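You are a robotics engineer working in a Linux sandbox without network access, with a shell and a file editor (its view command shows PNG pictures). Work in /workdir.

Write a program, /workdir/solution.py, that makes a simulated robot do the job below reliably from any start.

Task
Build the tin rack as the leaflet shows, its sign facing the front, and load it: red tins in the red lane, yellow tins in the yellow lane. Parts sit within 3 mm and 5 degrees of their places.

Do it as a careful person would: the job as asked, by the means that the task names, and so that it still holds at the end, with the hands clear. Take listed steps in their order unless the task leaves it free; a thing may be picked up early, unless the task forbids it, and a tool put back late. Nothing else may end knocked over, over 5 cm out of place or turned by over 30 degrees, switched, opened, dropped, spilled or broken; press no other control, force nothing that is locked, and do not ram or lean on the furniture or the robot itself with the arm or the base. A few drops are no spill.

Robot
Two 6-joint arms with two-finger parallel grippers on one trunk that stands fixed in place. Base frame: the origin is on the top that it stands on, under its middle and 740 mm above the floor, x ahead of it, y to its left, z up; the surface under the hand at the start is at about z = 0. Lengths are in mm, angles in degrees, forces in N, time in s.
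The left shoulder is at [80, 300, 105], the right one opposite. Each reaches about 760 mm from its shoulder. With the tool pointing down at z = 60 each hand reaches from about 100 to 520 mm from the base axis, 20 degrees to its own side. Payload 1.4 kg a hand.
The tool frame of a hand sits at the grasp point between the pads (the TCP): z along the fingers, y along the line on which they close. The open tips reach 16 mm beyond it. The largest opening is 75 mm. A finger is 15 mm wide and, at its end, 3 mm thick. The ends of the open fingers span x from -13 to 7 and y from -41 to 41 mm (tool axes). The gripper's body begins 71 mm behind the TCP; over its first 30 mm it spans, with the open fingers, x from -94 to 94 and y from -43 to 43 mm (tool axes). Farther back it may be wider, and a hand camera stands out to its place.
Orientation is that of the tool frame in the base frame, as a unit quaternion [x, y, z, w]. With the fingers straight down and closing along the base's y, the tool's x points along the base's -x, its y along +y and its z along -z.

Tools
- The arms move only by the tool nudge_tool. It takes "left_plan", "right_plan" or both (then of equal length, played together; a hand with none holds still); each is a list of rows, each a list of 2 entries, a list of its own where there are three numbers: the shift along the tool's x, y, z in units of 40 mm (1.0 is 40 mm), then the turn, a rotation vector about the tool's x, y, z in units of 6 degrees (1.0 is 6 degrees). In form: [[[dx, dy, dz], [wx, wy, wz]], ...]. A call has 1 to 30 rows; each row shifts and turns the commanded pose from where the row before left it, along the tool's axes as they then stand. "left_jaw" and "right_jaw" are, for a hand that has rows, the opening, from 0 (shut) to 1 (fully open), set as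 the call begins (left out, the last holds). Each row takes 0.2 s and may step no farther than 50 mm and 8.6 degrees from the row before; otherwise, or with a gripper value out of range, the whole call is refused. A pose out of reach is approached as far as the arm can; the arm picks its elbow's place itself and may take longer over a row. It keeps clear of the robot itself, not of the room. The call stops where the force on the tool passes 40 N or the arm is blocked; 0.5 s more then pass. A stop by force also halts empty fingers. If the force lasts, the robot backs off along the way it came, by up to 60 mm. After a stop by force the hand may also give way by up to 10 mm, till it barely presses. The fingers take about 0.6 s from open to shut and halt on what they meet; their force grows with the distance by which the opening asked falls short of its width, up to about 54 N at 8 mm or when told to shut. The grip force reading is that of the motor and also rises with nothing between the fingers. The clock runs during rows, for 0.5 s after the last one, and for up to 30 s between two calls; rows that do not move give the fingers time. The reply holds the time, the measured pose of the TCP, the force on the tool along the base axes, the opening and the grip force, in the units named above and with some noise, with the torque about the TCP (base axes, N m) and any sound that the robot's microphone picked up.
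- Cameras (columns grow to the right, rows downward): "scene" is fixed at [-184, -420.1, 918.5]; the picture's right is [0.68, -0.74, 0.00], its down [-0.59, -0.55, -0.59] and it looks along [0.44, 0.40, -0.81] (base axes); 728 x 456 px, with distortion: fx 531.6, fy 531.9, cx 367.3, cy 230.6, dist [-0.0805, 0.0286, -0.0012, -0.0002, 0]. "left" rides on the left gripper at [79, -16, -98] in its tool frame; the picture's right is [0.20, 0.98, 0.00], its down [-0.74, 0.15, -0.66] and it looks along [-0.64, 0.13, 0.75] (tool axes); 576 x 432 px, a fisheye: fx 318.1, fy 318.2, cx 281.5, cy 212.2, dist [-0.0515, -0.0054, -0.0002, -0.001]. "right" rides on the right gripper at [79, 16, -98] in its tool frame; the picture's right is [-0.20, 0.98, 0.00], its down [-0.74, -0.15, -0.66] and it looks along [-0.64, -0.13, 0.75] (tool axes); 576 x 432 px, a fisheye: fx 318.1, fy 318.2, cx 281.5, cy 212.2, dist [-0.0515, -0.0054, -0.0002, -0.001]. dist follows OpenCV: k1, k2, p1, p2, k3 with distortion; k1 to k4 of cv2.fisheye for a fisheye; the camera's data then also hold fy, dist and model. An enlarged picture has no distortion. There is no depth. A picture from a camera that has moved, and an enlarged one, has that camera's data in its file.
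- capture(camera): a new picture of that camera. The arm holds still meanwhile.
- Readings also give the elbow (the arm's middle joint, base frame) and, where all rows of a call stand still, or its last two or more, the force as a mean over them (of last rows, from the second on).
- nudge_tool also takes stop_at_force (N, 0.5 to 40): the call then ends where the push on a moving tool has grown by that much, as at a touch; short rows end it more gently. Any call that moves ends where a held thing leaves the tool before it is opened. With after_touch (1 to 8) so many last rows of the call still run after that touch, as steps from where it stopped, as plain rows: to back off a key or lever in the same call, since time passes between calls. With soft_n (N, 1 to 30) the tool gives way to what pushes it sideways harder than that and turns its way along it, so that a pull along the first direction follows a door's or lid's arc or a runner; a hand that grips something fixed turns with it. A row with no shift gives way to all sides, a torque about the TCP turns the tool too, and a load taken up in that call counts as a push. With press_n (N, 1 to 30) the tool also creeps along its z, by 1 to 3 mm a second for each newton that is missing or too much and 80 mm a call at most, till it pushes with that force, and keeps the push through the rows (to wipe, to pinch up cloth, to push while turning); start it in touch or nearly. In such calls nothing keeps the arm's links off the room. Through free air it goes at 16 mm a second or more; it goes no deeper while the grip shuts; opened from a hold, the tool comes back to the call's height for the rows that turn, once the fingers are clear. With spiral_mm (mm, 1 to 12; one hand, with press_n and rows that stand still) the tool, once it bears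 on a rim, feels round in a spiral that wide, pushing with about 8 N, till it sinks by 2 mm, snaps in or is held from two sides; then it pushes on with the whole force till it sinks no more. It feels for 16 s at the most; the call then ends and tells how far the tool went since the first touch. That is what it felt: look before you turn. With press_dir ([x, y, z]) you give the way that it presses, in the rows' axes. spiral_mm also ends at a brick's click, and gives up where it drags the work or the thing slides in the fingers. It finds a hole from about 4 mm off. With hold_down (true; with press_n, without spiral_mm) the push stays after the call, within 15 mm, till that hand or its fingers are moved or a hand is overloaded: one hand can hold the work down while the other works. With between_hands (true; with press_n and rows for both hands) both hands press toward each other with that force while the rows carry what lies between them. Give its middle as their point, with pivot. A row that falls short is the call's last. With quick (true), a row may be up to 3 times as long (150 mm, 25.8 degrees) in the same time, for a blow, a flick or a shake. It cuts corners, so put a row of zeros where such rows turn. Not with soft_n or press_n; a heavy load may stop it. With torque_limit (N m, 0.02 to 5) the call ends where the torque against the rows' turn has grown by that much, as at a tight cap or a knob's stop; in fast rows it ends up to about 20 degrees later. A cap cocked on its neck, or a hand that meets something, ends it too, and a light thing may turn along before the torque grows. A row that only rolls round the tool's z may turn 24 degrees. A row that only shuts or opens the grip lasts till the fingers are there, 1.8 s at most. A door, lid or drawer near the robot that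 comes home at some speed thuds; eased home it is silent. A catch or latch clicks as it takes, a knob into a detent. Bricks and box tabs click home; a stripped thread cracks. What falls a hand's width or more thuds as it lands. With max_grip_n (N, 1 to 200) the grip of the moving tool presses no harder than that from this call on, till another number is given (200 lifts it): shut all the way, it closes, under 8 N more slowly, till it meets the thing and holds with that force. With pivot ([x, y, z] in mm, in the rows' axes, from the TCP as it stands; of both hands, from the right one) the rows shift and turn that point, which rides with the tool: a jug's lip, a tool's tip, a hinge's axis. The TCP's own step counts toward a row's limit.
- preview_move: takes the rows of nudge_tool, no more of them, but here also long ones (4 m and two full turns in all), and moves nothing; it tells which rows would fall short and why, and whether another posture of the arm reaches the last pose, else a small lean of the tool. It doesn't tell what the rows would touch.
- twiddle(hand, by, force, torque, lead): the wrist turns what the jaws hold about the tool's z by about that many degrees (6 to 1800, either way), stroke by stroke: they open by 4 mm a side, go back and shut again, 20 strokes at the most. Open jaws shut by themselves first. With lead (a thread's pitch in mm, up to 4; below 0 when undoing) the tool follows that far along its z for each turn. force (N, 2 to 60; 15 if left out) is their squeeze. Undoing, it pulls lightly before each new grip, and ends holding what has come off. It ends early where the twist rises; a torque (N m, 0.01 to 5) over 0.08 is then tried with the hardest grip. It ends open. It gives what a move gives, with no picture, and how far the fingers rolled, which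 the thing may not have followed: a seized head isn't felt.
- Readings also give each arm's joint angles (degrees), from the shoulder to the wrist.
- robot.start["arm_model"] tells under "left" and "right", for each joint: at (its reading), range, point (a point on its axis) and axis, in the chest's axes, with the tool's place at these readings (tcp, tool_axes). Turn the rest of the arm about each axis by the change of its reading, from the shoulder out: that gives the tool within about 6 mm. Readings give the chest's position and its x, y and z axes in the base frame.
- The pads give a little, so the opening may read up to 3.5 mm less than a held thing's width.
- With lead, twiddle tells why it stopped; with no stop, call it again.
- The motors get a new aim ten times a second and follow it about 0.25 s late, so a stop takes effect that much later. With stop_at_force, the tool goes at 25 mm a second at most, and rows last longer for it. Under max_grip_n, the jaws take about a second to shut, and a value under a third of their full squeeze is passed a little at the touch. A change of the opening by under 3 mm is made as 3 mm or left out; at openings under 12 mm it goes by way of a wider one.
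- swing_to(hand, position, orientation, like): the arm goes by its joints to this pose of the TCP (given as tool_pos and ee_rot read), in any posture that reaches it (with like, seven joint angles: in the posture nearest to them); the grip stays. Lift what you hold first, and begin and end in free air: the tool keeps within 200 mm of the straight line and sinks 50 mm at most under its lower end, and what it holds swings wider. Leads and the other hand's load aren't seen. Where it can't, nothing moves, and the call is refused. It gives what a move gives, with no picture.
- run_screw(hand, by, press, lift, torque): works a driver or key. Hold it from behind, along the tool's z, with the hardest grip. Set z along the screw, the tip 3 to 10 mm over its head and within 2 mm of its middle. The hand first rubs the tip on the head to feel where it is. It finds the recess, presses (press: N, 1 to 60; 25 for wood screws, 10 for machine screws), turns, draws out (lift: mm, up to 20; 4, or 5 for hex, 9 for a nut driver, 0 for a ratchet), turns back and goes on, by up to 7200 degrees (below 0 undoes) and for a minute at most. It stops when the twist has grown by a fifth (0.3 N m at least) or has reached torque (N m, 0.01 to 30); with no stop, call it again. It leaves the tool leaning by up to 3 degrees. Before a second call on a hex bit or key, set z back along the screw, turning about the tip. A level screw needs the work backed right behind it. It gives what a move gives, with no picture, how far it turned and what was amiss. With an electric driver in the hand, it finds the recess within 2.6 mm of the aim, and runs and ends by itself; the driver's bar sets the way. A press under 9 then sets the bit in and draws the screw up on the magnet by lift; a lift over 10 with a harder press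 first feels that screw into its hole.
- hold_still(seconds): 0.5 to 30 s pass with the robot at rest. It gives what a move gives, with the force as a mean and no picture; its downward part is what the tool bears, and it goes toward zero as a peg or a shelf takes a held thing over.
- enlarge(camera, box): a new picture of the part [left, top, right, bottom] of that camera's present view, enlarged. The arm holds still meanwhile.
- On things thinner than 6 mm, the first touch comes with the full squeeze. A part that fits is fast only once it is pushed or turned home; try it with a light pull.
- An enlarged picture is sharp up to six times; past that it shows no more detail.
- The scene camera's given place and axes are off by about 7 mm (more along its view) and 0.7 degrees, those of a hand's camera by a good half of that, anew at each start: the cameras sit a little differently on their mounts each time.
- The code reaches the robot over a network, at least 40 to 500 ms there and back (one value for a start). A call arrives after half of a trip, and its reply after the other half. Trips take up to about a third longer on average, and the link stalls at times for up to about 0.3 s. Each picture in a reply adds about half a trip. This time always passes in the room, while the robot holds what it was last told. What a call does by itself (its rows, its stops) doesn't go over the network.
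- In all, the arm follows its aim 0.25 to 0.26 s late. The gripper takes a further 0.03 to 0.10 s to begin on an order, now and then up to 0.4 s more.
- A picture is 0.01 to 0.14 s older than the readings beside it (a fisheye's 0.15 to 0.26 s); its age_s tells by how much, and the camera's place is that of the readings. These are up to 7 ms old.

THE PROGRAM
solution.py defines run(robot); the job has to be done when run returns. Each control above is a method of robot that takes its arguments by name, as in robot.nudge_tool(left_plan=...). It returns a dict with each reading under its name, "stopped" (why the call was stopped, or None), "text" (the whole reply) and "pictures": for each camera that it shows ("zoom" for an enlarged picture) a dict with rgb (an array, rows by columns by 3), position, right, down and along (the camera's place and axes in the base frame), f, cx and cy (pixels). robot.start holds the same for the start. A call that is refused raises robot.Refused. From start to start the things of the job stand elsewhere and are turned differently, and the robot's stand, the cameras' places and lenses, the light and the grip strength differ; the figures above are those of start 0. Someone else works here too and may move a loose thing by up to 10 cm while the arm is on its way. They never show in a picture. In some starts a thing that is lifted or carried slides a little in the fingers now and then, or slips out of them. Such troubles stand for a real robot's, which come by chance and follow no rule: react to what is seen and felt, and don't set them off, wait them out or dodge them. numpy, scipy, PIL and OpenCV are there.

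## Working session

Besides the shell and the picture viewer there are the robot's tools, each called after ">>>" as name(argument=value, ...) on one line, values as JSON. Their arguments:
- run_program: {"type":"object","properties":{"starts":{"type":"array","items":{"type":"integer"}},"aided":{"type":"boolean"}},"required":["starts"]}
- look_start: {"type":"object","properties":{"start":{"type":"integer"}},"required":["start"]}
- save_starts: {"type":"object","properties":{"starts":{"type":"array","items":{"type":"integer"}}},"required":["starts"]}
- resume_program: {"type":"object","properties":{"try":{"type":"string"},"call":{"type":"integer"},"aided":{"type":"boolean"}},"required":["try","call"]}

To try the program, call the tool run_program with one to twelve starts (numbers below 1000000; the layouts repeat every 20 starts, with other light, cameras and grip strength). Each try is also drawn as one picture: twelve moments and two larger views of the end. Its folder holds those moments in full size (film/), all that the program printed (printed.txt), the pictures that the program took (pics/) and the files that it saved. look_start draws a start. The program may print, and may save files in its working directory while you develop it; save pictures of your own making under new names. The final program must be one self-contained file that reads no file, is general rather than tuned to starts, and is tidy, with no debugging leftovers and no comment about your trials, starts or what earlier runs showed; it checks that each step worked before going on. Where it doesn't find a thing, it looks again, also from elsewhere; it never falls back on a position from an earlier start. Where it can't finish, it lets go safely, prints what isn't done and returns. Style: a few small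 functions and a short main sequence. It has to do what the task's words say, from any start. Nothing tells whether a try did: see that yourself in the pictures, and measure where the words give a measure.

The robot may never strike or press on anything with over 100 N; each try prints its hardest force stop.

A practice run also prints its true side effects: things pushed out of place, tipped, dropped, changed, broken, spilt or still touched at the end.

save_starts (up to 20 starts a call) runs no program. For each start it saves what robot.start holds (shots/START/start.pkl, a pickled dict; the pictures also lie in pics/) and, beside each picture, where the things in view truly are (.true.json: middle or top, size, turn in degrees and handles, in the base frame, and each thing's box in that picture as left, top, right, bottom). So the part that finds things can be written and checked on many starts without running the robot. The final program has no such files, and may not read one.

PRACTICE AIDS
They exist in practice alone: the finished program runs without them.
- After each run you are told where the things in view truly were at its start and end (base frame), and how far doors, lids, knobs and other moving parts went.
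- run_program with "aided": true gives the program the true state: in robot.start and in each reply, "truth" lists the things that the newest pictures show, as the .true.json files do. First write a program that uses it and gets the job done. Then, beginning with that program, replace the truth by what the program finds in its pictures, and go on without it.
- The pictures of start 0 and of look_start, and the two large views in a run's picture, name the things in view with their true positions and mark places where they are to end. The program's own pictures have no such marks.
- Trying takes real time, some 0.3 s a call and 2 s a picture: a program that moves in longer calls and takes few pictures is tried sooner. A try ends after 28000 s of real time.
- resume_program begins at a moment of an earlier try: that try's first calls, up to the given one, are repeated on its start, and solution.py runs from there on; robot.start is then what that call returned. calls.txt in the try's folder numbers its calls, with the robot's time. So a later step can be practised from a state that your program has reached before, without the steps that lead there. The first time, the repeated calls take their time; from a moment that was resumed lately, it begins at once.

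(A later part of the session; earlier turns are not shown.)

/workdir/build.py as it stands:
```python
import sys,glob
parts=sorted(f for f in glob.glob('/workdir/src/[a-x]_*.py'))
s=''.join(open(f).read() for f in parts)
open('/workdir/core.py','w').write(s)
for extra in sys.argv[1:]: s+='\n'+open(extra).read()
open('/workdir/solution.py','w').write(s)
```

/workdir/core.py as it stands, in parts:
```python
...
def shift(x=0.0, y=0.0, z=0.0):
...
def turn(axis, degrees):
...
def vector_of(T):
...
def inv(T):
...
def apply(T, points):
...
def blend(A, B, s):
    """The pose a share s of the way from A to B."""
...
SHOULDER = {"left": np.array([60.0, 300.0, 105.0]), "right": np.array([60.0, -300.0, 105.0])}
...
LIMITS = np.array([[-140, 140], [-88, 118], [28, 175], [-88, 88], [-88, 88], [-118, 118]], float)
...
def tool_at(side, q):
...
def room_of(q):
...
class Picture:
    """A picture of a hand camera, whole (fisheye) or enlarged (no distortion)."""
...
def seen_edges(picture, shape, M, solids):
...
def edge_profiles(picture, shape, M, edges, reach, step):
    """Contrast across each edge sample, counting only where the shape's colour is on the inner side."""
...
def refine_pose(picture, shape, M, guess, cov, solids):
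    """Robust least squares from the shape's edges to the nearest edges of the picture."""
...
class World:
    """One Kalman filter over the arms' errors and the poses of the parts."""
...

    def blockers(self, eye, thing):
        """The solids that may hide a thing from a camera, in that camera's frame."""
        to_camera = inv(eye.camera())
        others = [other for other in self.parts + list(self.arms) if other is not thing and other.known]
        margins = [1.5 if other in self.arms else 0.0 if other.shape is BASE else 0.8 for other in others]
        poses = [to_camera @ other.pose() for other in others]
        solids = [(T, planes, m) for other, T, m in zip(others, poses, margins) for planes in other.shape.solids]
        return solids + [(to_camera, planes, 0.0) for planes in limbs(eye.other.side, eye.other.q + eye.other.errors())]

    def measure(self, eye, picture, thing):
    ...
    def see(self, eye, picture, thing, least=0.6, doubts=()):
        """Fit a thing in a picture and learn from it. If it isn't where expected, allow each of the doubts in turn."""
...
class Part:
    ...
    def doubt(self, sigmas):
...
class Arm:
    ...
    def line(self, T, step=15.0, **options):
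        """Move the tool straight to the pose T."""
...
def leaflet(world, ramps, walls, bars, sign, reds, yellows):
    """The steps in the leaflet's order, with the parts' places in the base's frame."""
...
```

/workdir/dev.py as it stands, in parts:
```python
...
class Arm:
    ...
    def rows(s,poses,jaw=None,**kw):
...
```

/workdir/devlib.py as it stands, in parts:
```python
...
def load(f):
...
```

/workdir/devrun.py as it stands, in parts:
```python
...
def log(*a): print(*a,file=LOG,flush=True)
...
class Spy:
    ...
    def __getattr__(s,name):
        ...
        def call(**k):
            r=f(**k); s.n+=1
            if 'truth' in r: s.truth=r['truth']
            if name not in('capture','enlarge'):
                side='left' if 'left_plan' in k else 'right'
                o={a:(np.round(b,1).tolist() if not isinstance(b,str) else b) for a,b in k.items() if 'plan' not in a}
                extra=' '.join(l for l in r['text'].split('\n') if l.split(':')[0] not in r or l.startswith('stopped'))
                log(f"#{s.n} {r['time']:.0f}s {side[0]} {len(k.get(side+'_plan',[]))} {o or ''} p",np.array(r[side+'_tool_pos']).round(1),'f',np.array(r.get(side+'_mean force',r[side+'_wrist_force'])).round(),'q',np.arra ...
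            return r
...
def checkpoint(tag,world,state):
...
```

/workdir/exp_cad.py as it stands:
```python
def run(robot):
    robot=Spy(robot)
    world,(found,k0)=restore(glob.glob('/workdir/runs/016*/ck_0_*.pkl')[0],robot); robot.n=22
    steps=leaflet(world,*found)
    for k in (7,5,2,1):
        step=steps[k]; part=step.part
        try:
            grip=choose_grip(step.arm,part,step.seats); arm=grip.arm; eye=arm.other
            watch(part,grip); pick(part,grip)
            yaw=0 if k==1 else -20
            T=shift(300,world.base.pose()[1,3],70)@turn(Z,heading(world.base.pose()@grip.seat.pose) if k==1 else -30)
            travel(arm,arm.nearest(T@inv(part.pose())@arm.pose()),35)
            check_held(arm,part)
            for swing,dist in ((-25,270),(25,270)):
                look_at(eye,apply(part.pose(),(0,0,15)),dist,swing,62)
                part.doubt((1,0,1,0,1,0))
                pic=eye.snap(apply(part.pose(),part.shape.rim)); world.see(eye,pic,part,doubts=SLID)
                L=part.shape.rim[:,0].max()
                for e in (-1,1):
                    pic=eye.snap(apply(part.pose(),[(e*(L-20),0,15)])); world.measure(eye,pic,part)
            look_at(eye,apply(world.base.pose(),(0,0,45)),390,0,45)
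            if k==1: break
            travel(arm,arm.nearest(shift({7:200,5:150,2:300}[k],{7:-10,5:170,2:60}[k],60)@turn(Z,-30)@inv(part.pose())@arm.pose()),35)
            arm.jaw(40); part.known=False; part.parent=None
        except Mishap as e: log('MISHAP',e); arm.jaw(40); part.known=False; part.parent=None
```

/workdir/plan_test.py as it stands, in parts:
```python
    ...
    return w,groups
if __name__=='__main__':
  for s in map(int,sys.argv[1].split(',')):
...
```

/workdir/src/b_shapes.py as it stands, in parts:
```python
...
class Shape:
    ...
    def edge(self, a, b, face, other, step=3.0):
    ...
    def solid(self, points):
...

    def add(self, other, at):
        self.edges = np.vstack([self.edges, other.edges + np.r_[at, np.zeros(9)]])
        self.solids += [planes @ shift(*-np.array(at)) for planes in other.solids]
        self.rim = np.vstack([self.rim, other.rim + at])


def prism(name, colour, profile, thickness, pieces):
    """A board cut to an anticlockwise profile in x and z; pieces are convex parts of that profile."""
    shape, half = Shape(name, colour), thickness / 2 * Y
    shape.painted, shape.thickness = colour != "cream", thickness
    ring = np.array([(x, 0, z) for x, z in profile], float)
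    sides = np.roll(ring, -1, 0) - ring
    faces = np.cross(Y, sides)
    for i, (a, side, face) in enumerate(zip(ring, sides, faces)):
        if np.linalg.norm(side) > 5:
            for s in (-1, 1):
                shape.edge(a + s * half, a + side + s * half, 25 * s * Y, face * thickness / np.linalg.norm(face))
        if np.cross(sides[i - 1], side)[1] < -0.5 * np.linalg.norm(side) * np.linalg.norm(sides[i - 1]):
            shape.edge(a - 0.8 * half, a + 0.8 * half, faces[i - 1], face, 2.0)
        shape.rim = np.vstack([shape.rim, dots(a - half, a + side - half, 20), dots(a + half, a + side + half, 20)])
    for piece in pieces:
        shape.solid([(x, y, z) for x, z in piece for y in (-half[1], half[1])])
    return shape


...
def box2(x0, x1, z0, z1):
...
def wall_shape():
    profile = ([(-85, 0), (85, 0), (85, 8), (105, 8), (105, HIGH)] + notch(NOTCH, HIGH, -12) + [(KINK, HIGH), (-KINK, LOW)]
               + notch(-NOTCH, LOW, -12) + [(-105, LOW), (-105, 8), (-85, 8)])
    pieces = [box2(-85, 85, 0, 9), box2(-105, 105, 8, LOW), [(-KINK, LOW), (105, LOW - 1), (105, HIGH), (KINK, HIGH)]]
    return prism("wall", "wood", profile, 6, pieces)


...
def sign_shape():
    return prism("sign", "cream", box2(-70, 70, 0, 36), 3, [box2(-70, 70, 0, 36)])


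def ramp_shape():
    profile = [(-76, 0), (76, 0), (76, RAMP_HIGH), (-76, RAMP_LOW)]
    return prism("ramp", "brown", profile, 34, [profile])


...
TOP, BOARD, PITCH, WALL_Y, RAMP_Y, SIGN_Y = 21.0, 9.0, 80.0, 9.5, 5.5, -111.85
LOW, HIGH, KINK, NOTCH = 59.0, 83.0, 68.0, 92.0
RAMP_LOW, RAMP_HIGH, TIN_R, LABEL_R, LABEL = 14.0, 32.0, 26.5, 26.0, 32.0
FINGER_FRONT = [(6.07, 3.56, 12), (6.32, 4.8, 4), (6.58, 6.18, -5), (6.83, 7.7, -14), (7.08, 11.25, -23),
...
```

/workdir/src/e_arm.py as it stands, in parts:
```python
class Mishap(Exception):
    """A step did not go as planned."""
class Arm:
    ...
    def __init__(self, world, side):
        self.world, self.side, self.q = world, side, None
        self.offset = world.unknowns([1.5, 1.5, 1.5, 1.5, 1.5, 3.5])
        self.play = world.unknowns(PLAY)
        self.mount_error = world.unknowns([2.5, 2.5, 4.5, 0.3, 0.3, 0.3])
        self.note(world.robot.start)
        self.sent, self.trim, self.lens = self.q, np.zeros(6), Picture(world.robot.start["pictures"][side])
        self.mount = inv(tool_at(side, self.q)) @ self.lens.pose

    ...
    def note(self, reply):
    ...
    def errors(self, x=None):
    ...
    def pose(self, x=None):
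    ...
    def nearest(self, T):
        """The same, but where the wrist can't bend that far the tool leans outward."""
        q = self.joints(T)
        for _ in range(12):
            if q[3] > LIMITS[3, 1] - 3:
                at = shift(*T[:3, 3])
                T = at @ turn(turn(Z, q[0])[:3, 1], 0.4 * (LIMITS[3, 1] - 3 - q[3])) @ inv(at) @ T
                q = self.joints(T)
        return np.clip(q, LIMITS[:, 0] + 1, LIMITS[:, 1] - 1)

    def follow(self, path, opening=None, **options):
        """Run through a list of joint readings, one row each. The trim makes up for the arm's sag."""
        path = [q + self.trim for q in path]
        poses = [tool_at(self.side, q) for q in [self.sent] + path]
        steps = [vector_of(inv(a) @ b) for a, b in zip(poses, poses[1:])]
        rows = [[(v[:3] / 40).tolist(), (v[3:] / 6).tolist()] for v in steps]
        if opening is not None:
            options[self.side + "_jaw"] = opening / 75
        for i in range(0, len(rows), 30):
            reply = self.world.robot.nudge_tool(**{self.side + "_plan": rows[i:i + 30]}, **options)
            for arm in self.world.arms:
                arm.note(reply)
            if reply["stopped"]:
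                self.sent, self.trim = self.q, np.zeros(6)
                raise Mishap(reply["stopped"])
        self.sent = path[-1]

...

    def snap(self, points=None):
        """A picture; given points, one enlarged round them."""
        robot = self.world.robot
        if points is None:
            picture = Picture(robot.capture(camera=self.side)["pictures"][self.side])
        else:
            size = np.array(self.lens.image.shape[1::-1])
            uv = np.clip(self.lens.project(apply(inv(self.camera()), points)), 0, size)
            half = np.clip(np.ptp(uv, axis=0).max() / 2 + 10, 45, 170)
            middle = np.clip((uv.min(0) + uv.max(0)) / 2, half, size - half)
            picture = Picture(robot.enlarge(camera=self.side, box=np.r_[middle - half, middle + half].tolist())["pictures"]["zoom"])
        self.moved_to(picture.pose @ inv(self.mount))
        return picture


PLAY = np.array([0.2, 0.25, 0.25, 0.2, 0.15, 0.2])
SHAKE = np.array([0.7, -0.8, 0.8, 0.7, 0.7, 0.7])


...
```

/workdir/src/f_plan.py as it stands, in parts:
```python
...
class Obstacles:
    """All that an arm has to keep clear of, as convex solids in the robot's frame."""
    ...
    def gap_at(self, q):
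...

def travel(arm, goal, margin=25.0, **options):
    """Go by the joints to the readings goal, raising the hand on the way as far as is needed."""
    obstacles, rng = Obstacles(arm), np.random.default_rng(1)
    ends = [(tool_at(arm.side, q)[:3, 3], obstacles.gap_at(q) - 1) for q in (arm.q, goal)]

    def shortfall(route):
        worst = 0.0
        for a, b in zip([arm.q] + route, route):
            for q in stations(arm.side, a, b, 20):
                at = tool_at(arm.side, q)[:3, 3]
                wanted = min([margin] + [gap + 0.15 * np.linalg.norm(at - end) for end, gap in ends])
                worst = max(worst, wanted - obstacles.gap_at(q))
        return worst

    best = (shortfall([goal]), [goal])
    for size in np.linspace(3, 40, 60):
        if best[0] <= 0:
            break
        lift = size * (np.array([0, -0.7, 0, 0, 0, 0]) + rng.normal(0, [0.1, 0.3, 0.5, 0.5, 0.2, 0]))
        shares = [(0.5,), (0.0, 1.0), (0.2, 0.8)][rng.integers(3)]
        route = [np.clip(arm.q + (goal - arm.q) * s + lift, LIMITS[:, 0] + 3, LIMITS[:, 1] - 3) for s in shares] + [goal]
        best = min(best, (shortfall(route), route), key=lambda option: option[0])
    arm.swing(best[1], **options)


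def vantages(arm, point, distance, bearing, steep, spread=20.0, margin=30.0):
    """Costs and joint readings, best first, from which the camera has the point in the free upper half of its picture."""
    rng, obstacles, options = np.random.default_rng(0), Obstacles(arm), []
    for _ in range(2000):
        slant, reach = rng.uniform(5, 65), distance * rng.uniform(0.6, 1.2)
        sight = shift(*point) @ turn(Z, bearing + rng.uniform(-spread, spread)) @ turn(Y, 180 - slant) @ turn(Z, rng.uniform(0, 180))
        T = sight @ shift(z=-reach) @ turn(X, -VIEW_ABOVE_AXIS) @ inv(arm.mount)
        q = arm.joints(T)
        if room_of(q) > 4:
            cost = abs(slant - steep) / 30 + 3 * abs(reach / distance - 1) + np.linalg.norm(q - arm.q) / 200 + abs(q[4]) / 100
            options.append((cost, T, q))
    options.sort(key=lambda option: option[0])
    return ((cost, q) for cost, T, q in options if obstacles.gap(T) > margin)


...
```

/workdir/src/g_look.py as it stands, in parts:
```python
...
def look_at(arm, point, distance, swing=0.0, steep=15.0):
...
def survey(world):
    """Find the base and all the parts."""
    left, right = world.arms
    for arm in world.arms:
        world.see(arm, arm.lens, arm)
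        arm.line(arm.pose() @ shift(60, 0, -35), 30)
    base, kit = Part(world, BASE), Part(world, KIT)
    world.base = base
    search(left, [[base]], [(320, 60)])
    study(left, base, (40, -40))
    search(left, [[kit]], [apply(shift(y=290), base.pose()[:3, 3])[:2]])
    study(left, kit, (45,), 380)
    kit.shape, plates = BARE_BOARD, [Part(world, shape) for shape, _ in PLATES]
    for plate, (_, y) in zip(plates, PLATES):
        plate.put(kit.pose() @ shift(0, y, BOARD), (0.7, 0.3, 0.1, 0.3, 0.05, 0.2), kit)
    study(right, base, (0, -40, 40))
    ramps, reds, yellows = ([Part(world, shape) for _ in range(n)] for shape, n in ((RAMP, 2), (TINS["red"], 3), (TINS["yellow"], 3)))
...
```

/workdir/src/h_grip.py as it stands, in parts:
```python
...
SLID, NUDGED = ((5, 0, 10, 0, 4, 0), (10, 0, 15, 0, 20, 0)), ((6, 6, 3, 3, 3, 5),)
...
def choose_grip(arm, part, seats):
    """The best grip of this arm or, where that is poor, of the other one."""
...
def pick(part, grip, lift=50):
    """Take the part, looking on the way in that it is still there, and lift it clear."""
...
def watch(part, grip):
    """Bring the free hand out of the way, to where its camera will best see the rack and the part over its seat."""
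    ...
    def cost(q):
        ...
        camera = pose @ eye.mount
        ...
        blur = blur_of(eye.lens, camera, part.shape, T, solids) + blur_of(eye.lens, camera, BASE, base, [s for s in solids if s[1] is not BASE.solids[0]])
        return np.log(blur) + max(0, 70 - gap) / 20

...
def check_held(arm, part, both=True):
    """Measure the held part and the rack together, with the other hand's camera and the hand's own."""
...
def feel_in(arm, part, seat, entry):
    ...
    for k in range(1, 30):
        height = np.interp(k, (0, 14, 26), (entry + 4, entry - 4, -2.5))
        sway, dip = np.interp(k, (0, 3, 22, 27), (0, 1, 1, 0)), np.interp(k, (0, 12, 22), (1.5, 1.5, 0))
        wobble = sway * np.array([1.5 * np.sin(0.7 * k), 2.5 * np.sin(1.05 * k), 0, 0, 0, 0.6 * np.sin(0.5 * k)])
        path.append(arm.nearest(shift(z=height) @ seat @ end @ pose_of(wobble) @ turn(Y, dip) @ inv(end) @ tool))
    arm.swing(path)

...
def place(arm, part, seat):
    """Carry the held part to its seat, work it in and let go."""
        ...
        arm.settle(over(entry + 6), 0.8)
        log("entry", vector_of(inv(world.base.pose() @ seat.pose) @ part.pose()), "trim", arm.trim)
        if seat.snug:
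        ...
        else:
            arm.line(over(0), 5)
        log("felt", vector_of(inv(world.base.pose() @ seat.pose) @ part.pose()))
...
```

View /workdir/v/m0.png

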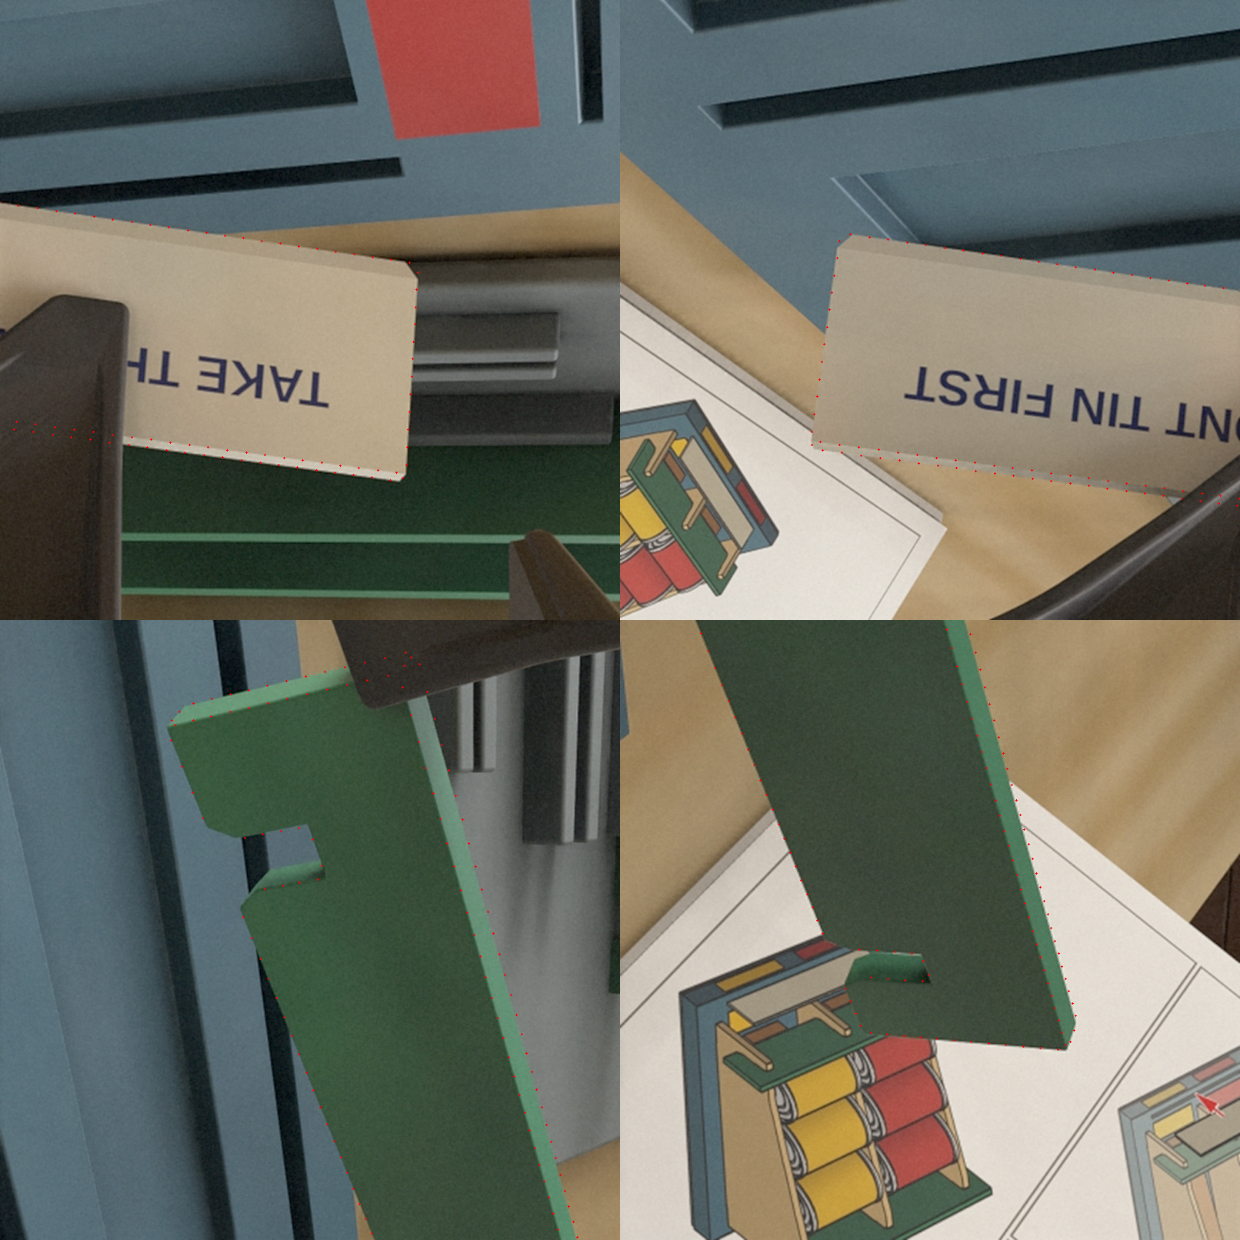

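```bash
cd /workdir; python3 - <<'E'
def sub(f,a,b,n=1):
    s=open(f).read(); assert a in s,(f,a); open(f,'w').write(s.replace(a,b,n))
def cut(f,a,b,new):
    s=open(f).read(); i=s.index(a); j=s.index(b,i); open(f,'w').write(s[:i]+new+s[j:])
f='src/b_shapes.py'
sub(f,'''        if np.linalg.norm(side) > 5:''','''        if np.linalg.norm(side) > 5 and not a[2] == a[2] + side[2] == FOOT:''')
sub(f,'''        if np.cross(sides[i - 1], side)[1] <''','''        if a[2] != FOOT and np.cross(sides[i - 1], side)[1] <''')
sub(f,'''    def add(self''','''    def foot(self, length, inset):
        """The tapered lowest millimetres of a part that goes into the base. Its edges count only as outlines."""
        signs = np.array([(-1, -1, 0), (1, -1, 0), (1, 1, 0), (-1, 1, 0)])
        upper = signs * (length / 2, self.thickness / 2, 0) + FOOT * Z
        lower = upper - signs * (*inset, 0) - FOOT * Z
        for i, out in enumerate((-X, -Y, X, Y)):
            taper = (FOOT * out - inset[i % 2] * Z) / 99
            self.edge(upper[i - 1], upper[i], 9 * out, taper)
            self.edge(lower[i - 1], lower[i], -Z, taper)
        return self.solid(np.vstack([upper, lower]))

    def add(self''')
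sub(f,'[(-85, 0), (85, 0), (85, 8)','[(-85, FOOT), (85, FOOT), (85, 8)')
sub(f,'box2(-85, 85, 0, 9)','box2(-85, 85, FOOT, 9)')
sub(f,'''profile, 6, pieces)''','''profile, 6, pieces).foot(170, WALL_IN)''')
sub(f,'''box2(-70, 70, 0, 36), 3, [box2(-70, 70, 0, 36)])''','''box2(-70, 70, FOOT, 36), 3, [box2(-70, 70, FOOT, 36)]).foot(140, SIGN_IN)''')
sub(f,'''[(-76, 0), (76, 0), (76, RAMP_HIGH), (-76, RAMP_LOW)]''','''[(-RAMP_L, FOOT), (RAMP_L, FOOT), (RAMP_L, RAMP_HIGH), (-RAMP_L, RAMP_LOW)]''')
sub(f,'''profile, 34, [profile])''','''profile, 34, [profile]).foot(2 * RAMP_L, RAMP_IN)''')
sub(f,'''LOW, HIGH, KINK''','''FOOT, RAMP_L, RAMP_IN, WALL_IN, SIGN_IN = 3.0, 76.0, (2.0, 2.0), (2.0, 2.0), (2.0, 1.0)
LOW, HIGH, KINK''')
E
python3 build.py; cat > cadfit.py <<'E'
from devlib import *
from scipy.optimize import minimize
def resid(pic,shape,M,bl):
    e=seen_edges(pic,shape,M,bl); off,c,J=edge_profiles(pic,shape,M,e,3,0.25)
    k=c.argmax(1); ok=(k>0)&(k<len(off)-1)&(c.max(1)>2.5)
    return e,off[k],ok,J
def score(ms,make,p):
    for k,v in p.items(): setattr(core,k,v)
    sh=make(); tot=[]
    for m in ms:
        f=refine_pose(m['picture'],sh,m['pose'],m['pose'],np.diag([3,3,3,2,2,2.])**2,m['blockers'])
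        f=refine_pose(m['picture'],sh,f.pose,m['pose'],np.diag([3,3,3,2,2,2.])**2,m['blockers']); m['fit']=f
        e,r,ok,J=resid(m['picture'],sh,f.pose,m['blockers'])
        tot.append(np.mean(np.where(ok,np.minimum(r*r,1.0),1.0)))
    return np.mean(tot)
def pick_files(run,name,lo=0,hi=999,zoom=True):
    ms=[(f,load(f)) for f in sorted(glob.glob(glob.glob('/workdir/runs/'+run+'*')[0]+'/m*.pkl')) if lo<=int(os.path.basename(f)[1:4])<=hi]
    return [dict(m,file=f) for f,m in ms if m['name']==name and (not zoom or m['picture'].dist is None)]
def scan(ms,make,p,grid):
    for k,vals in grid:
        r=[score(ms,make,{**p,k:v}) for v in vals]; p[k]=vals[int(np.argmin(r))]
        print(k,' '.join(f'{v}:{x:.3f}' for v,x in zip(vals,r)))
if __name__=='__main__':
    ms=pick_files('016','ramp',15,31); print(len(ms))
    p=dict(FOOT=3.0,RAMP_IN=(2,2),RAMP_LOW=14,RAMP_HIGH=32,RAMP_L=76)
    for _ in range(2): scan(ms,ramp_shape,p,[('RAMP_LOW',[12,13,13.5,14,14.5,15,16]),('RAMP_IN',[(0,0),(1,1),(1.5,1.5),(2,2),(2.5,2.5),(3,3)]),('FOOT',[2.,2.5,3.,3.5,4.]),('RAMP_HIGH',[30,31,32,33,34]),('RAMP_L',[74,75,76,77,78])])
    ms=pick_files('017','sign',5,10); p=dict(FOOT=3.0)
    scan(ms,sign_shape,p,[('SIGN_IN',[(2,0.3),(2,0.6),(2,0.9),(2,1.2)]),('FOOT',[2.,3.,4.])])
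E
python3 cadfit.py
```

```text
10
RAMP_LOW 12:0.278 13:0.252 13.5:0.260 14:0.247 14.5:0.213 15:0.187 16:0.087
RAMP_IN (0, 0):0.243 (1, 1):0.099 (1.5, 1.5):0.083 (2, 2):0.087 (2.5, 2.5):0.119 (3, 3):0.163
FOOT 2.0:0.095 2.5:0.086 3.0:0.083 3.5:0.085 4.0:0.084
RAMP_HIGH 30:0.104 31:0.085 32:0.083 33:0.090 34:0.099
RAMP_L 74:0.088 75:0.084 76:0.083 77:0.084 78:0.093
RAMP_LOW 12:0.277 13:0.251 13.5:0.243 14:0.227 14.5:0.202 15:0.140 16:0.083
RAMP_IN (0, 0):0.243 (1, 1):0.099 (1.5, 1.5):0.083 (2, 2):0.087 (2.5, 2.5):0.119 (3, 3):0.163
FOOT 2.0:0.095 2.5:0.086 3.0:0.083 3.5:0.085 4.0:0.084
RAMP_HIGH 30:0.104 31:0.085 32:0.083 33:0.090 34:0.099
RAMP_L 74:0.088 75:0.084 76:0.083 77:0.084 78:0.093
SIGN_IN (2, 0.3):0.099 (2, 0.6):0.102 (2, 0.9):0.106 (2, 1.2):0.113
FOOT 2.0:0.096 3.0:0.099 4.0:0.094
```

```bash
cd /workdir; ls runs/014*/ | head -8; ls runs/014*/ | wc -l; cat > /tmp/c2.py <<'E'
import sys; sys.path.insert(0,'/workdir')
from cadfit import *
ms=pick_files('016','ramp',15,31)
p=dict(FOOT=3.0,RAMP_IN=(1.5,1.5),RAMP_LOW=16,RAMP_HIGH=32,RAMP_L=76)
scan(ms,ramp_shape,p,[('RAMP_LOW',[15.5,16,16.5,17,18]),('RAMP_IN',[(1.2,1.2),(1.5,1.5),(2,1.5),(1.5,2),(1.8,1.8),(2,2)]),('RAMP_HIGH',[31,31.5,32,32.5,33])])
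score(ms,ramp_shape,p)
for m in ms:
    b=load(m['file'][:-5]+'0.pkl'); print(os.path.basename(m['file']),vector_of(inv(shift(-40,5.5,16)@turn(Z,90))@inv(b['pose'])@m['fit'].pose),'%.2f'%m['fit'].share)
m=load(glob.glob('/workdir/runs/016*/m020_1.pkl')[0]); b=load(glob.glob('/workdir/runs/016*/m020_0.pkl')[0]); score([m],ramp_shape,p); print(vector_of(inv(b['pose'])@m['fit'].pose))
E
python3 /tmp/c2.py
```

```text
calls.txt
film
film.png
log.txt
m001_0.pkl
m002_0.pkl
m003_0.pkl
m004_0.pkl
104
RAMP_LOW 15.5:0.092 16:0.083 16.5:0.095 17:0.163 18:0.210
RAMP_IN (1.2, 1.2):0.086 (1.5, 1.5):0.083 (2, 1.5):0.088 (1.5, 2):0.087 (1.8, 1.8):0.085 (2, 2):0.087
RAMP_HIGH 31:0.085 31.5:0.087 32:0.083 32.5:0.082 33:0.090
m015_1.pkl [  -3.59 -104.32   31.18   -1.37   -3.46  -41.5 ] 0.92
m017_1.pkl [ -7.13 -98.33  14.96  -0.15   0.35 -39.73] 0.96
m019_1.pkl [ -5.84 -98.81   8.46   0.24   0.54 -39.98] 0.97
m020_1.pkl [ -6.2  -99.07   5.5    0.56   0.06 -40.59] 0.99
m023_1.pkl [-1.96 -5.6  27.08 -1.82 -0.04 -1.04] 1.00
m025_1.pkl [-1.42  1.54 13.47 -0.28 -0.83  0.26] 1.00
m027_1.pkl [ 1.08  0.58  3.49  1.28 -1.29 -0.05] 0.96
m028_1.pkl [-0.53  0.22  8.33  0.12 -1.02 -0.04] 0.94
m030_1.pkl [ 2.92  0.44  5.2   1.01 -0.92 -0.14] 0.93
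m031_1.pkl [-0.19  0.56  9.47  0.1  -0.96  0.04] 1.00
[59.07 -0.7  21.5   0.36  0.44 49.41]
```

```bash
cd /workdir; sed -i 's/RAMP_LOW, RAMP_HIGH, TIN_R, LABEL_R, LABEL = 14.0/RAMP_LOW, RAMP_HIGH, TIN_R, LABEL_R, LABEL = 16.0/; s/3.0, 76.0, (2.0, 2.0), (2.0, 2.0), (2.0, 1.0)/3.0, 76.0, (1.5, 1.5), (1.5, 1.5), (1.5, 0.7)/' src/b_shapes.py; python3 build.py; cat > /tmp/c3.py <<'E'
import sys; sys.path.insert(0,'/workdir')
from cadfit import *
ms=pick_files('014','wall'); print(len(ms), [os.path.basename(m['file'])[1:6] for m in ms])
p=dict(FOOT=3.0)
for _ in range(2): scan(ms,wall_shape,p,[('WALL_IN',[(0.01,0.01),(1,1),(1.5,1.5),(2,2)]),('LOW',[57,58,58.5,59,59.5,60,61]),('HIGH',[81,82,82.5,83,83.5,84]),('KINK',[62,65,66.5,68,69.5,71,74]),('NOTCH',[91,91.5,92,92.5,93])])
score(ms,wall_shape,p)
for m in ms: print(os.path.basename(m['file']),vector_of(inv(m['pose'])@m['fit'].pose),'%.2f'%m['fit'].share)
E
python3 /tmp/c3.py
```

```text
15 ['012_1', '013_1', '015_1', '017_1', '018_1', '022_1', '023_1', '025_1', '027_1', '028_1', '032_1', '033_1', '035_1', '037_1', '038_1']
WALL_IN (0.01, 0.01):0.313 (1, 1):0.316 (1.5, 1.5):0.323 (2, 2):0.329
LOW 57:0.345 58:0.325 58.5:0.310 59:0.313 59.5:0.314 60:0.319 61:0.346
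HIGH 81:0.312 82:0.305 82.5:0.303 83:0.310 83.5:0.321 84:0.332
KINK 62:0.316 65:0.301 66.5:0.301 68:0.303 69.5:0.319 71:0.340 74:0.376
NOTCH 91:0.311 91.5:0.303 92:0.301 92.5:0.307 93:0.309
WALL_IN (0.01, 0.01):0.301 (1, 1):0.305 (1.5, 1.5):0.315 (2, 2):0.326
LOW 57:0.328 58:0.310 58.5:0.301 59:0.305 59.5:0.308 60:0.316 61:0.347
HIGH 81:0.308 82:0.300 82.5:0.301 83:0.310 83.5:0.321 84:0.329
KINK 62:0.313 65:0.296 66.5:0.300 68:0.305 69.5:0.319 71:0.341 74:0.378
NOTCH 91:0.313 91.5:0.296 92:0.296 92.5:0.296 93:0.304
m012_1.pkl [-0.13 -0.57  0.49 -0.54  0.09  0.02] 0.93
m013_1.pkl [ 0.03 -0.3   0.38 -0.59 -0.   -0.09] 0.94
m015_1.pkl [ 0.38  0.56  0.19 -0.12 -0.29 -0.31] 0.96
m017_1.pkl [ 0.35  0.76  0.73  0.41 -0.35 -0.21] 0.90
m018_1.pkl [ 0.16 -0.05  0.95  0.05 -0.26 -0.19] 0.38
m022_1.pkl [-0.6  -1.13  1.24 -0.13  0.31  0.32] 0.91
m023_1.pkl [-0.05 -0.32  0.42 -0.5   0.09 -0.07] 0.93
m025_1.pkl [ 0.43  0.92  0.69  0.62 -0.34 -0.16] 0.96
m027_1.pkl [ 0.22  0.34  1.38  0.52 -0.37  0.01] 0.98
m028_1.pkl [ 0.59 -0.7   1.41  0.03 -0.9  -0.86] 0.35
m032_1.pkl [ 0.2  -0.35  0.61 -0.48 -0.34 -0.17] 0.94
m033_1.pkl [ 0.26 -0.28  0.58 -0.37 -0.38 -0.2 ] 0.97
m035_1.pkl [ 0.4   0.23 -0.42 -0.52 -0.23 -0.12] 0.97
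m037_1.pkl [-0.74 -1.17  1.86 -0.46  0.27  0.33] 0.94
m038_1.pkl [ 0.5  -0.75  0.43 -0.24 -0.13 -0.61] 0.12
```

```bash
cd /workdir
cat exp_fric.py | head -40; for r in 010 011 013; do echo $r; ls runs/${r}*/ | head -5; done; grep -l . runs/01[013]*/printed.txt
```

```text
import pickle
def run(robot):
    w=World(robot); arm=w.left; log=[]
    T=shift(320,120,150)@DOWN@turn(Y,-25)
    q0=arm.joints(T)
    print(q0)
    arm.line(arm.pose()@shift(60,0,-35))
    arm.swing([q0])
    aim=[q0.copy()]
    def cmd(path,tag):
        poses=[tool_at('left',q) for q in [aim[0]]+list(path)]
        steps=[vector_of(inv(a)@b) for a,b in zip(poses,poses[1:])]
        r=robot.nudge_tool(left_plan=[[(v[:3]/40).tolist(),(v[3:]/6).tolist()] for v in steps]); arm.note(r); aim[0]=path[-1]
        log.append((tag,path[-1]-q0,arm.q-q0,arm.force))
    for s in list(np.arange(0,2.01,.2))+list(np.arange(1.8,-2.01,-.2))+list(np.arange(-1.8,0.01,.2)):
        cmd([q0+s],'loop')
    rng=np.random.default_rng(0)
    for A,n,hold in ((1.0,8,1),(1.0,8,2),(1.5,14,2),(1.5,28,1)):
        A=A*np.array([1,-1,1,1,1,1])
        for i in range(5):
            q=q0+rng.uniform(-.4,.4,6)
            cmd([q+A*(1-k/n)*(-1)**k for k in range(n) for _ in range(hold)]+[q],f"d{A[0]},{n},{hold}")
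    pickle.dump(log,open('log.pkl','wb'))
010
calls.txt
film
film.png
pics
printed.txt
011
calls.txt
film
film.png
log.pkl
pics
013
calls.txt
film
film.png
log.txt
printed.txt
runs/010_start0/printed.txt
runs/011_start0/printed.txt
```

```bash
cd /workdir; python3 - <<'E'
import pickle,numpy as np,cv2
np.set_printoptions(precision=2,suppress=True,linewidth=150)
L=pickle.load(open('runs/011_start0/log.pkl','rb'))
lo=[l for l in L if l[0]=='loop']
im=np.full((330,1320,3),255,np.uint8)
for j in range(6):
    pts=np.array([(110+220*j+l[1][j]*45,165-l[2][j]*60) for l in lo]).astype(np.int32)
    cv2.line(im,(110+220*j-90,165+120),(110+220*j+90,165-120),(200,200,200)); cv2.polylines(im,[pts],False,(0,0,200))
    for p in pts: cv2.circle(im,tuple(int(v) for v in p),2,(0,0,0),-1)
cv2.imwrite('v/m1.png',im)
for t in dict.fromkeys(l[0] for l in L if l[0]!='loop'):
    e=np.array([l[2]-l[1] for l in L if l[0]==t]); print(t,e.mean(0),e.std(0))
E
```

```text
d1.0,8,1 [-0.34 -0.48  0.27  0.52  0.03  0.42] [0.09 0.11 0.18 0.13 0.06 0.07]
d1.0,8,2 [-0.4  -0.27  0.25  0.45  0.11  0.47] [0.07 0.08 0.11 0.07 0.06 0.05]
d1.5,14,2 [-0.41 -0.32  0.43  0.28  0.13  0.5 ] [0.05 0.11 0.17 0.07 0.1  0.13]
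d1.5,28,1 [-0.3  -0.29  0.41  0.27 -0.05  0.43] [0.07 0.11 0.13 0.12 0.07 0.01]
```

View /workdir/v/m1.png

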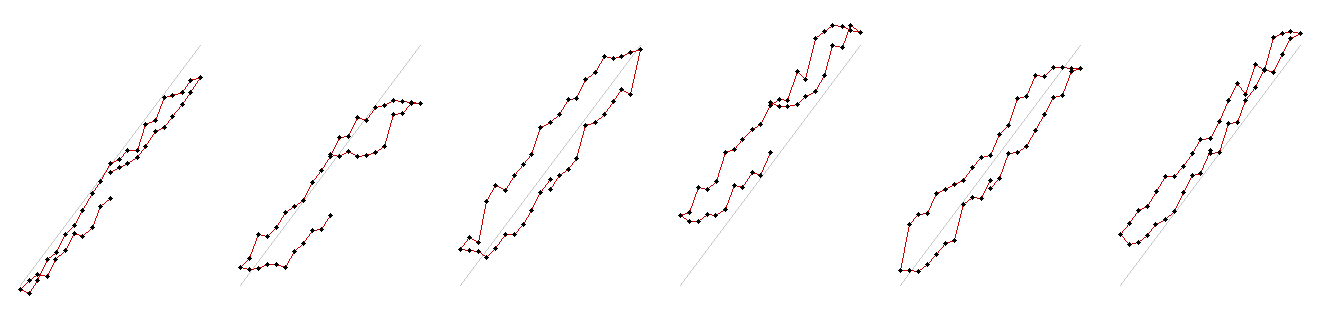

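```bash
cd /workdir; python3 - <<'E'
def sub(f,a,b,n=1):
    s=open(f).read(); assert a in s,(f,a); open(f,'w').write(s.replace(a,b,n))
def cut(f,a,b,new):
    s=open(f).read(); i=s.index(a); j=s.index(b,i); open(f,'w').write(s[:i]+new+s[j:])
f='src/e_arm.py'
sub(f,'''        self.sent, self.trim, self.lens = self.q, np.zeros(6), Picture(world.robot.start["pictures"][side])
''','''        self.aim, self.sent, self.sag, self.friction, self.way = self.q, self.q, np.zeros(6), np.zeros(6), np.zeros(6)
        self.lens = Picture(world.robot.start["pictures"][side])
''')
sub(f,'LIMITS[:, 0] + 1, LIMITS[:, 1] - 1)','LIMITS[:, 0] + 2, LIMITS[:, 1] - 2)')
cut(f,'    def follow(self','    def snap(','''    def rows(self, path):
        """The rows that take the command through a list of joint readings."""
        poses = [tool_at(self.side, q) for q in [self.sent] + path]
        steps = [vector_of(inv(a) @ b) for a, b in zip(poses, poses[1:])]
        return [[(v[:3] / 40).tolist(), (v[3:] / 6).tolist()] for v in steps]

    def follow(self, path, opening=None, touching=False):
        """Run through a list of joint readings, one row each, with the joints' sag and friction made up for."""
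        jaw = {} if opening is None else {self.side + "_jaw": opening / 75}
        for i in range(0, len(path), 30):
            commands, self.aim = [], self.q
            for q in path[i:i + 30]:
                self.way, self.aim = np.where(abs(q - self.aim) > 0.03, np.sign(q - self.aim), self.way), q
                commands.append(np.clip(q + self.sag + self.friction * self.way, LIMITS[:, 0] + 1, LIMITS[:, 1] - 1))
            reply = self.world.robot.nudge_tool(**{self.side + "_plan": self.rows(commands)}, **jaw)
            for arm in self.world.arms:
                arm.note(reply)
            self.sent = commands[-1]
            if reply["stopped"] or abs(self.q - self.aim).max() > 5:
                log("SYNC", reply["text"], self.aim, self.q)
                self.aim, self.sent, self.sag = self.q, self.q, np.zeros(6)
                raise Mishap(reply["stopped"] or "the arm fell short of its aim")
            log("     lag", self.aim - self.q, "sag", self.sag, "way", self.way)
            if not touching:
                self.sag = np.clip(self.sag + 0.7 * (self.aim - self.q), -3, 3)

    def feel_friction(self):
        """Turn all joints a little to and fro and see how far they trail."""
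        start, lags = self.aim, []
        for way in (1, -1, 1, -1):
            self.follow([start + 1.5 * way * np.array([1, -1, 1, 1, 1, 1])] * 2, touching=True)
            lags.append((self.aim - self.q) * self.way)
        self.friction = np.clip(0.85 * np.mean(lags, 0), 0, 1)
        log("friction", self.friction)

    def stations(self, route, step=30.0):
        path = [self.aim]
        for q in route:
            path += stations(self.side, path[-1], q, step)
        return path[1:]

    def swing(self, route, **options):
        """Move by the joints through a list of joint readings."""
        self.follow(self.stations(route) + route[-1:], **options)

    def line(self, T, step=15.0, **options):
        """Move the tool straight to the pose T."""
        here = tool_at(self.side, self.aim + self.errors())
        n = int(np.linalg.norm(T[:3, 3] - here[:3, 3]) / step) + 1
        self.swing([self.nearest(blend(here, T, (i + 1) / n)) for i in range(n)], **options)

    def settle(self, T, within=1.0):
        """Trim the tool to the pose T, in free air; its height matters less."""
        for _ in range(3):
            goal = self.nearest(T)
            off = vector_of(inv(tool_at(self.side, goal)) @ tool_at(self.side, self.q))
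            if np.linalg.norm(off * (1, 1, 0.5, 1.5, 1.5, 1.5)) > within:
                self.swing([goal])

    def jaw(self, opening):
        """Open or shut the fingers with the arm at ease where it is."""
        self.way = np.zeros(6)
        self.follow([self.q] * 3, opening, touching=True)

''')
sub(f,'SHAKE = np.array([0.7, -0.8, 0.8, 0.7, 0.7, 0.7])\n','')
f='src/f_plan.py'
cut(f,'def travel','def vantages','''def travel(arm, goal, margin=25.0, **options):
    """Go by the joints to the readings goal, raising the hand on the way as far as is needed."""
    obstacles, rng = Obstacles(arm), np.random.default_rng(1)
    ends = [(tool_at(arm.side, q)[:3, 3], max(obstacles.gap_at(q), -3) - 2) for q in (arm.q, goal)]

    def clear(route, wanted):
        for q in arm.stations(route, 20):
            at = tool_at(arm.side, q)[:3, 3]
            if obstacles.gap_at(q) < min([wanted] + [gap + 0.15 * np.linalg.norm(at - end) for end, gap in ends]):
                return False
        preview = arm.world.robot.preview_move(**{arm.side + "_plan": arm.rows(arm.stations(route)[:30])})
        log("PREVIEW", {k: v for k, v in preview.items() if k != "pictures"})
        return True

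    for wanted, size in product((margin, margin / 2), np.linspace(0, 45, 120)):
        lift = size * (np.array([0, -0.7, 0, 0, 0, 0]) + rng.normal(0, [0.15, 0.3, 0.5, 0.5, 0.2, 0.1]))
        shares = [(0.5,), (0.0, 1.0), (0.2, 0.8)][rng.integers(3)]
        route = [np.clip(arm.q + (goal - arm.q) * s + lift, LIMITS[:, 0] + 4, LIMITS[:, 1] - 4) for s in shares if size] + [goal]
        if clear(route, wanted):
            return arm.swing(route, **options)
    raise Mishap("there is no clear way")


''')
sub(f,'''        if room_of(q) > 4:''','''        if room_of(q) > 6 and np.linalg.norm(T[:2, 3] - SHOULDER[arm.side][:2]) > 190:''')
sub(f,'distance * rng.uniform(0.6, 1.2)','distance * rng.uniform(0.7, 1.2)')
sub('src/g_look.py','''        arm.line(arm.pose() @ shift(60, 0, -35), 30)
''','''        arm.line(arm.pose() @ shift(60, 0, -35), 30)
        arm.feel_friction()
''')
f='src/h_grip.py'
sub(f,'max(0, 70 - gap) / 20','max(0, 100 - gap) / 40')
sub(f,'"trim", arm.trim','"sag", arm.sag')
sub(f,'(entry + 4, entry - 4, -2.5)','(entry + 4, entry - 5, -6)')
sub(f,'''    arm.swing(path)''','''    arm.swing(path, touching=True)''')
sub(f,'arm.line(over(0), 5)','arm.line(over(-1), 5, touching=True)')
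sub(f,'''wobble = sway * np.array([1.5 * np.sin(0.7 * k), 2.5 * np.sin(1.05 * k), 0, 0, 0, 0.6 * np.sin(0.5 * k)])''','''wobble = sway * np.array([1.0 * np.sin(0.7 * k), 1.2 * np.sin(1.05 * k), 0, 0, 0, 0.3 * np.sin(0.5 * k)])''')
sub(f,'(1.5, 1.5, 0))','(0.7, 0.7, 0))')
s=open('devrun.py').read()
s=s.replace("if name not in('capture','enlarge'):","if name not in('capture','enlarge','preview_move'):")
s=s.replace("r=f(**k); s.n+=1","r=f(**k); s.n+=name!='preview_move'")
open('devrun.py','w').write(s)
E
cat > exp_cad.py <<'E'
def run(robot):
    robot=Spy(robot)
    world=World(robot); found=survey(world)
    steps=leaflet(world,*found); checkpoint(0,world,(found,0))
    step=steps[2]; part=step.part
    grip=choose_grip(step.arm,part,step.seats); arm=grip.arm; eye=arm.other
    watch(part,grip); pick(part,grip)
    T=shift(300,world.base.pose()[1,3],60)@turn(Z,-20)
    travel(arm,arm.nearest(T@inv(part.pose())@arm.pose()),35)
    check_held(arm,part)
    for swing,dist in ((-25,300),(25,300)):
        look_at(eye,apply(part.pose(),(0,0,35)),dist,swing,62)
        part.doubt((1,0,1,0,1,0))
        pic=eye.snap(apply(part.pose(),part.shape.rim)); world.see(eye,pic,part,doubts=SLID)
        for e in (-1,1):
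            pic=eye.snap(apply(part.pose(),[(e*75,0,40)])); world.measure(eye,pic,part)
    watch(part,grip)
    place(arm,part,grip.seat)
    for q in ([86,-38,138,64,0,-116],[-86,-38,138,64,0,-116],[-60,40,60,64,0,0],[0,40,60,95,0,0]):
        r=robot.preview_move(left_plan=arm.rows(arm.stations([np.array(q,float)],45)[:30])); log(q,r['text'])
E
python3 build.py devrun.py exp_cad.py
```

```text
(no output)
```

>>> run_program(starts=[0])

```text
start 0: the program ran to its end; ended at 120 s after 85 calls; force stops 0; side effects: none; picture: runs/018_start0/film.png
truly, at the start (base frame, mm): tin rack base middle [318.0, 66.0, 11.0], turned -94.0 degrees; lane wall middle [310.0, 468.0, 51.0], turned -99.0 degrees; lane wall middle [303.0, 423.0, 51.0], turned -99.0 degrees; lane wall middle [296.0, 377.0, 51.0], turned -99.0 degrees; cross bar middle [289.0, 332.0, 27.0], turned -9.0 degrees; cross bar middle [282.0, 286.0, 27.0], turned -9.0 degrees; lane ramp middle [279.0, -310.0, 25.0], turned 80.0 degrees; lane ramp middle [317.0, -409.0, 25.0], turned 47.0 degrees; tomato paste tin middle [255.0, -119.0, 36.0], turned -101.0 degrees; tomato paste tin middle [341.0, -137.0, 36.0], turned -101.0 degrees; tomato paste tin middle [428.0, -155.0, 36.0], turned -101.0 degrees; chilli paste tin middle [235.0, -217.0, 36.0], turned -101.0 degrees; chilli paste tin middle [321.0, -235.0, 36.0], turned -101.0 degrees; chilli paste tin middle [407.0, -253.0, 36.0], turned -101.0 degrees; rack sign middle [275.0, 241.0, 27.0], turned -9.0 degrees; tin board middle [318.0, -248.0, 9.0], turned -102.0 degrees
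truly, at the end (base frame, mm): tin rack base middle [318.0, 66.0, 11.0], turned -94.0 degrees; lane wall middle [310.0, 468.0, 51.0], turned -99.0 degrees; lane wall middle [303.0, 423.0, 51.0], turned -99.0 degrees; lane wall middle [335.0, 145.0, 54.0], turned -94.0 degrees; cross bar middle [289.0, 332.0, 27.0], turned -9.0 degrees; cross bar middle [282.0, 286.0, 27.0], turned -9.0 degrees; lane ramp middle [279.0, -310.0, 25.0], turned 80.0 degrees; lane ramp middle [317.0, -409.0, 25.0], turned 47.0 degrees; tomato paste tin middle [255.0, -119.0, 36.0], turned -101.0 degrees; tomato paste tin middle [341.0, -137.0, 36.0], turned -101.0 degrees; tomato paste tin middle [428.0, -155.0, 36.0], turned -101.0 degrees; chilli paste tin middle [235.0, -217.0, 36.0], turned -101.0 degrees; chilli paste tin middle [321.0, -235.0, 36.0], turned -101.0 degrees; chilli paste tin middle [407.0, -253.0, 36.0], turned -101.0 degrees; rack sign middle [275.0, 241.0, 27.0], turned -9.0 degrees; plywood parts board middle [292.0, 354.0, 15.0], turned -99.0 degrees
```

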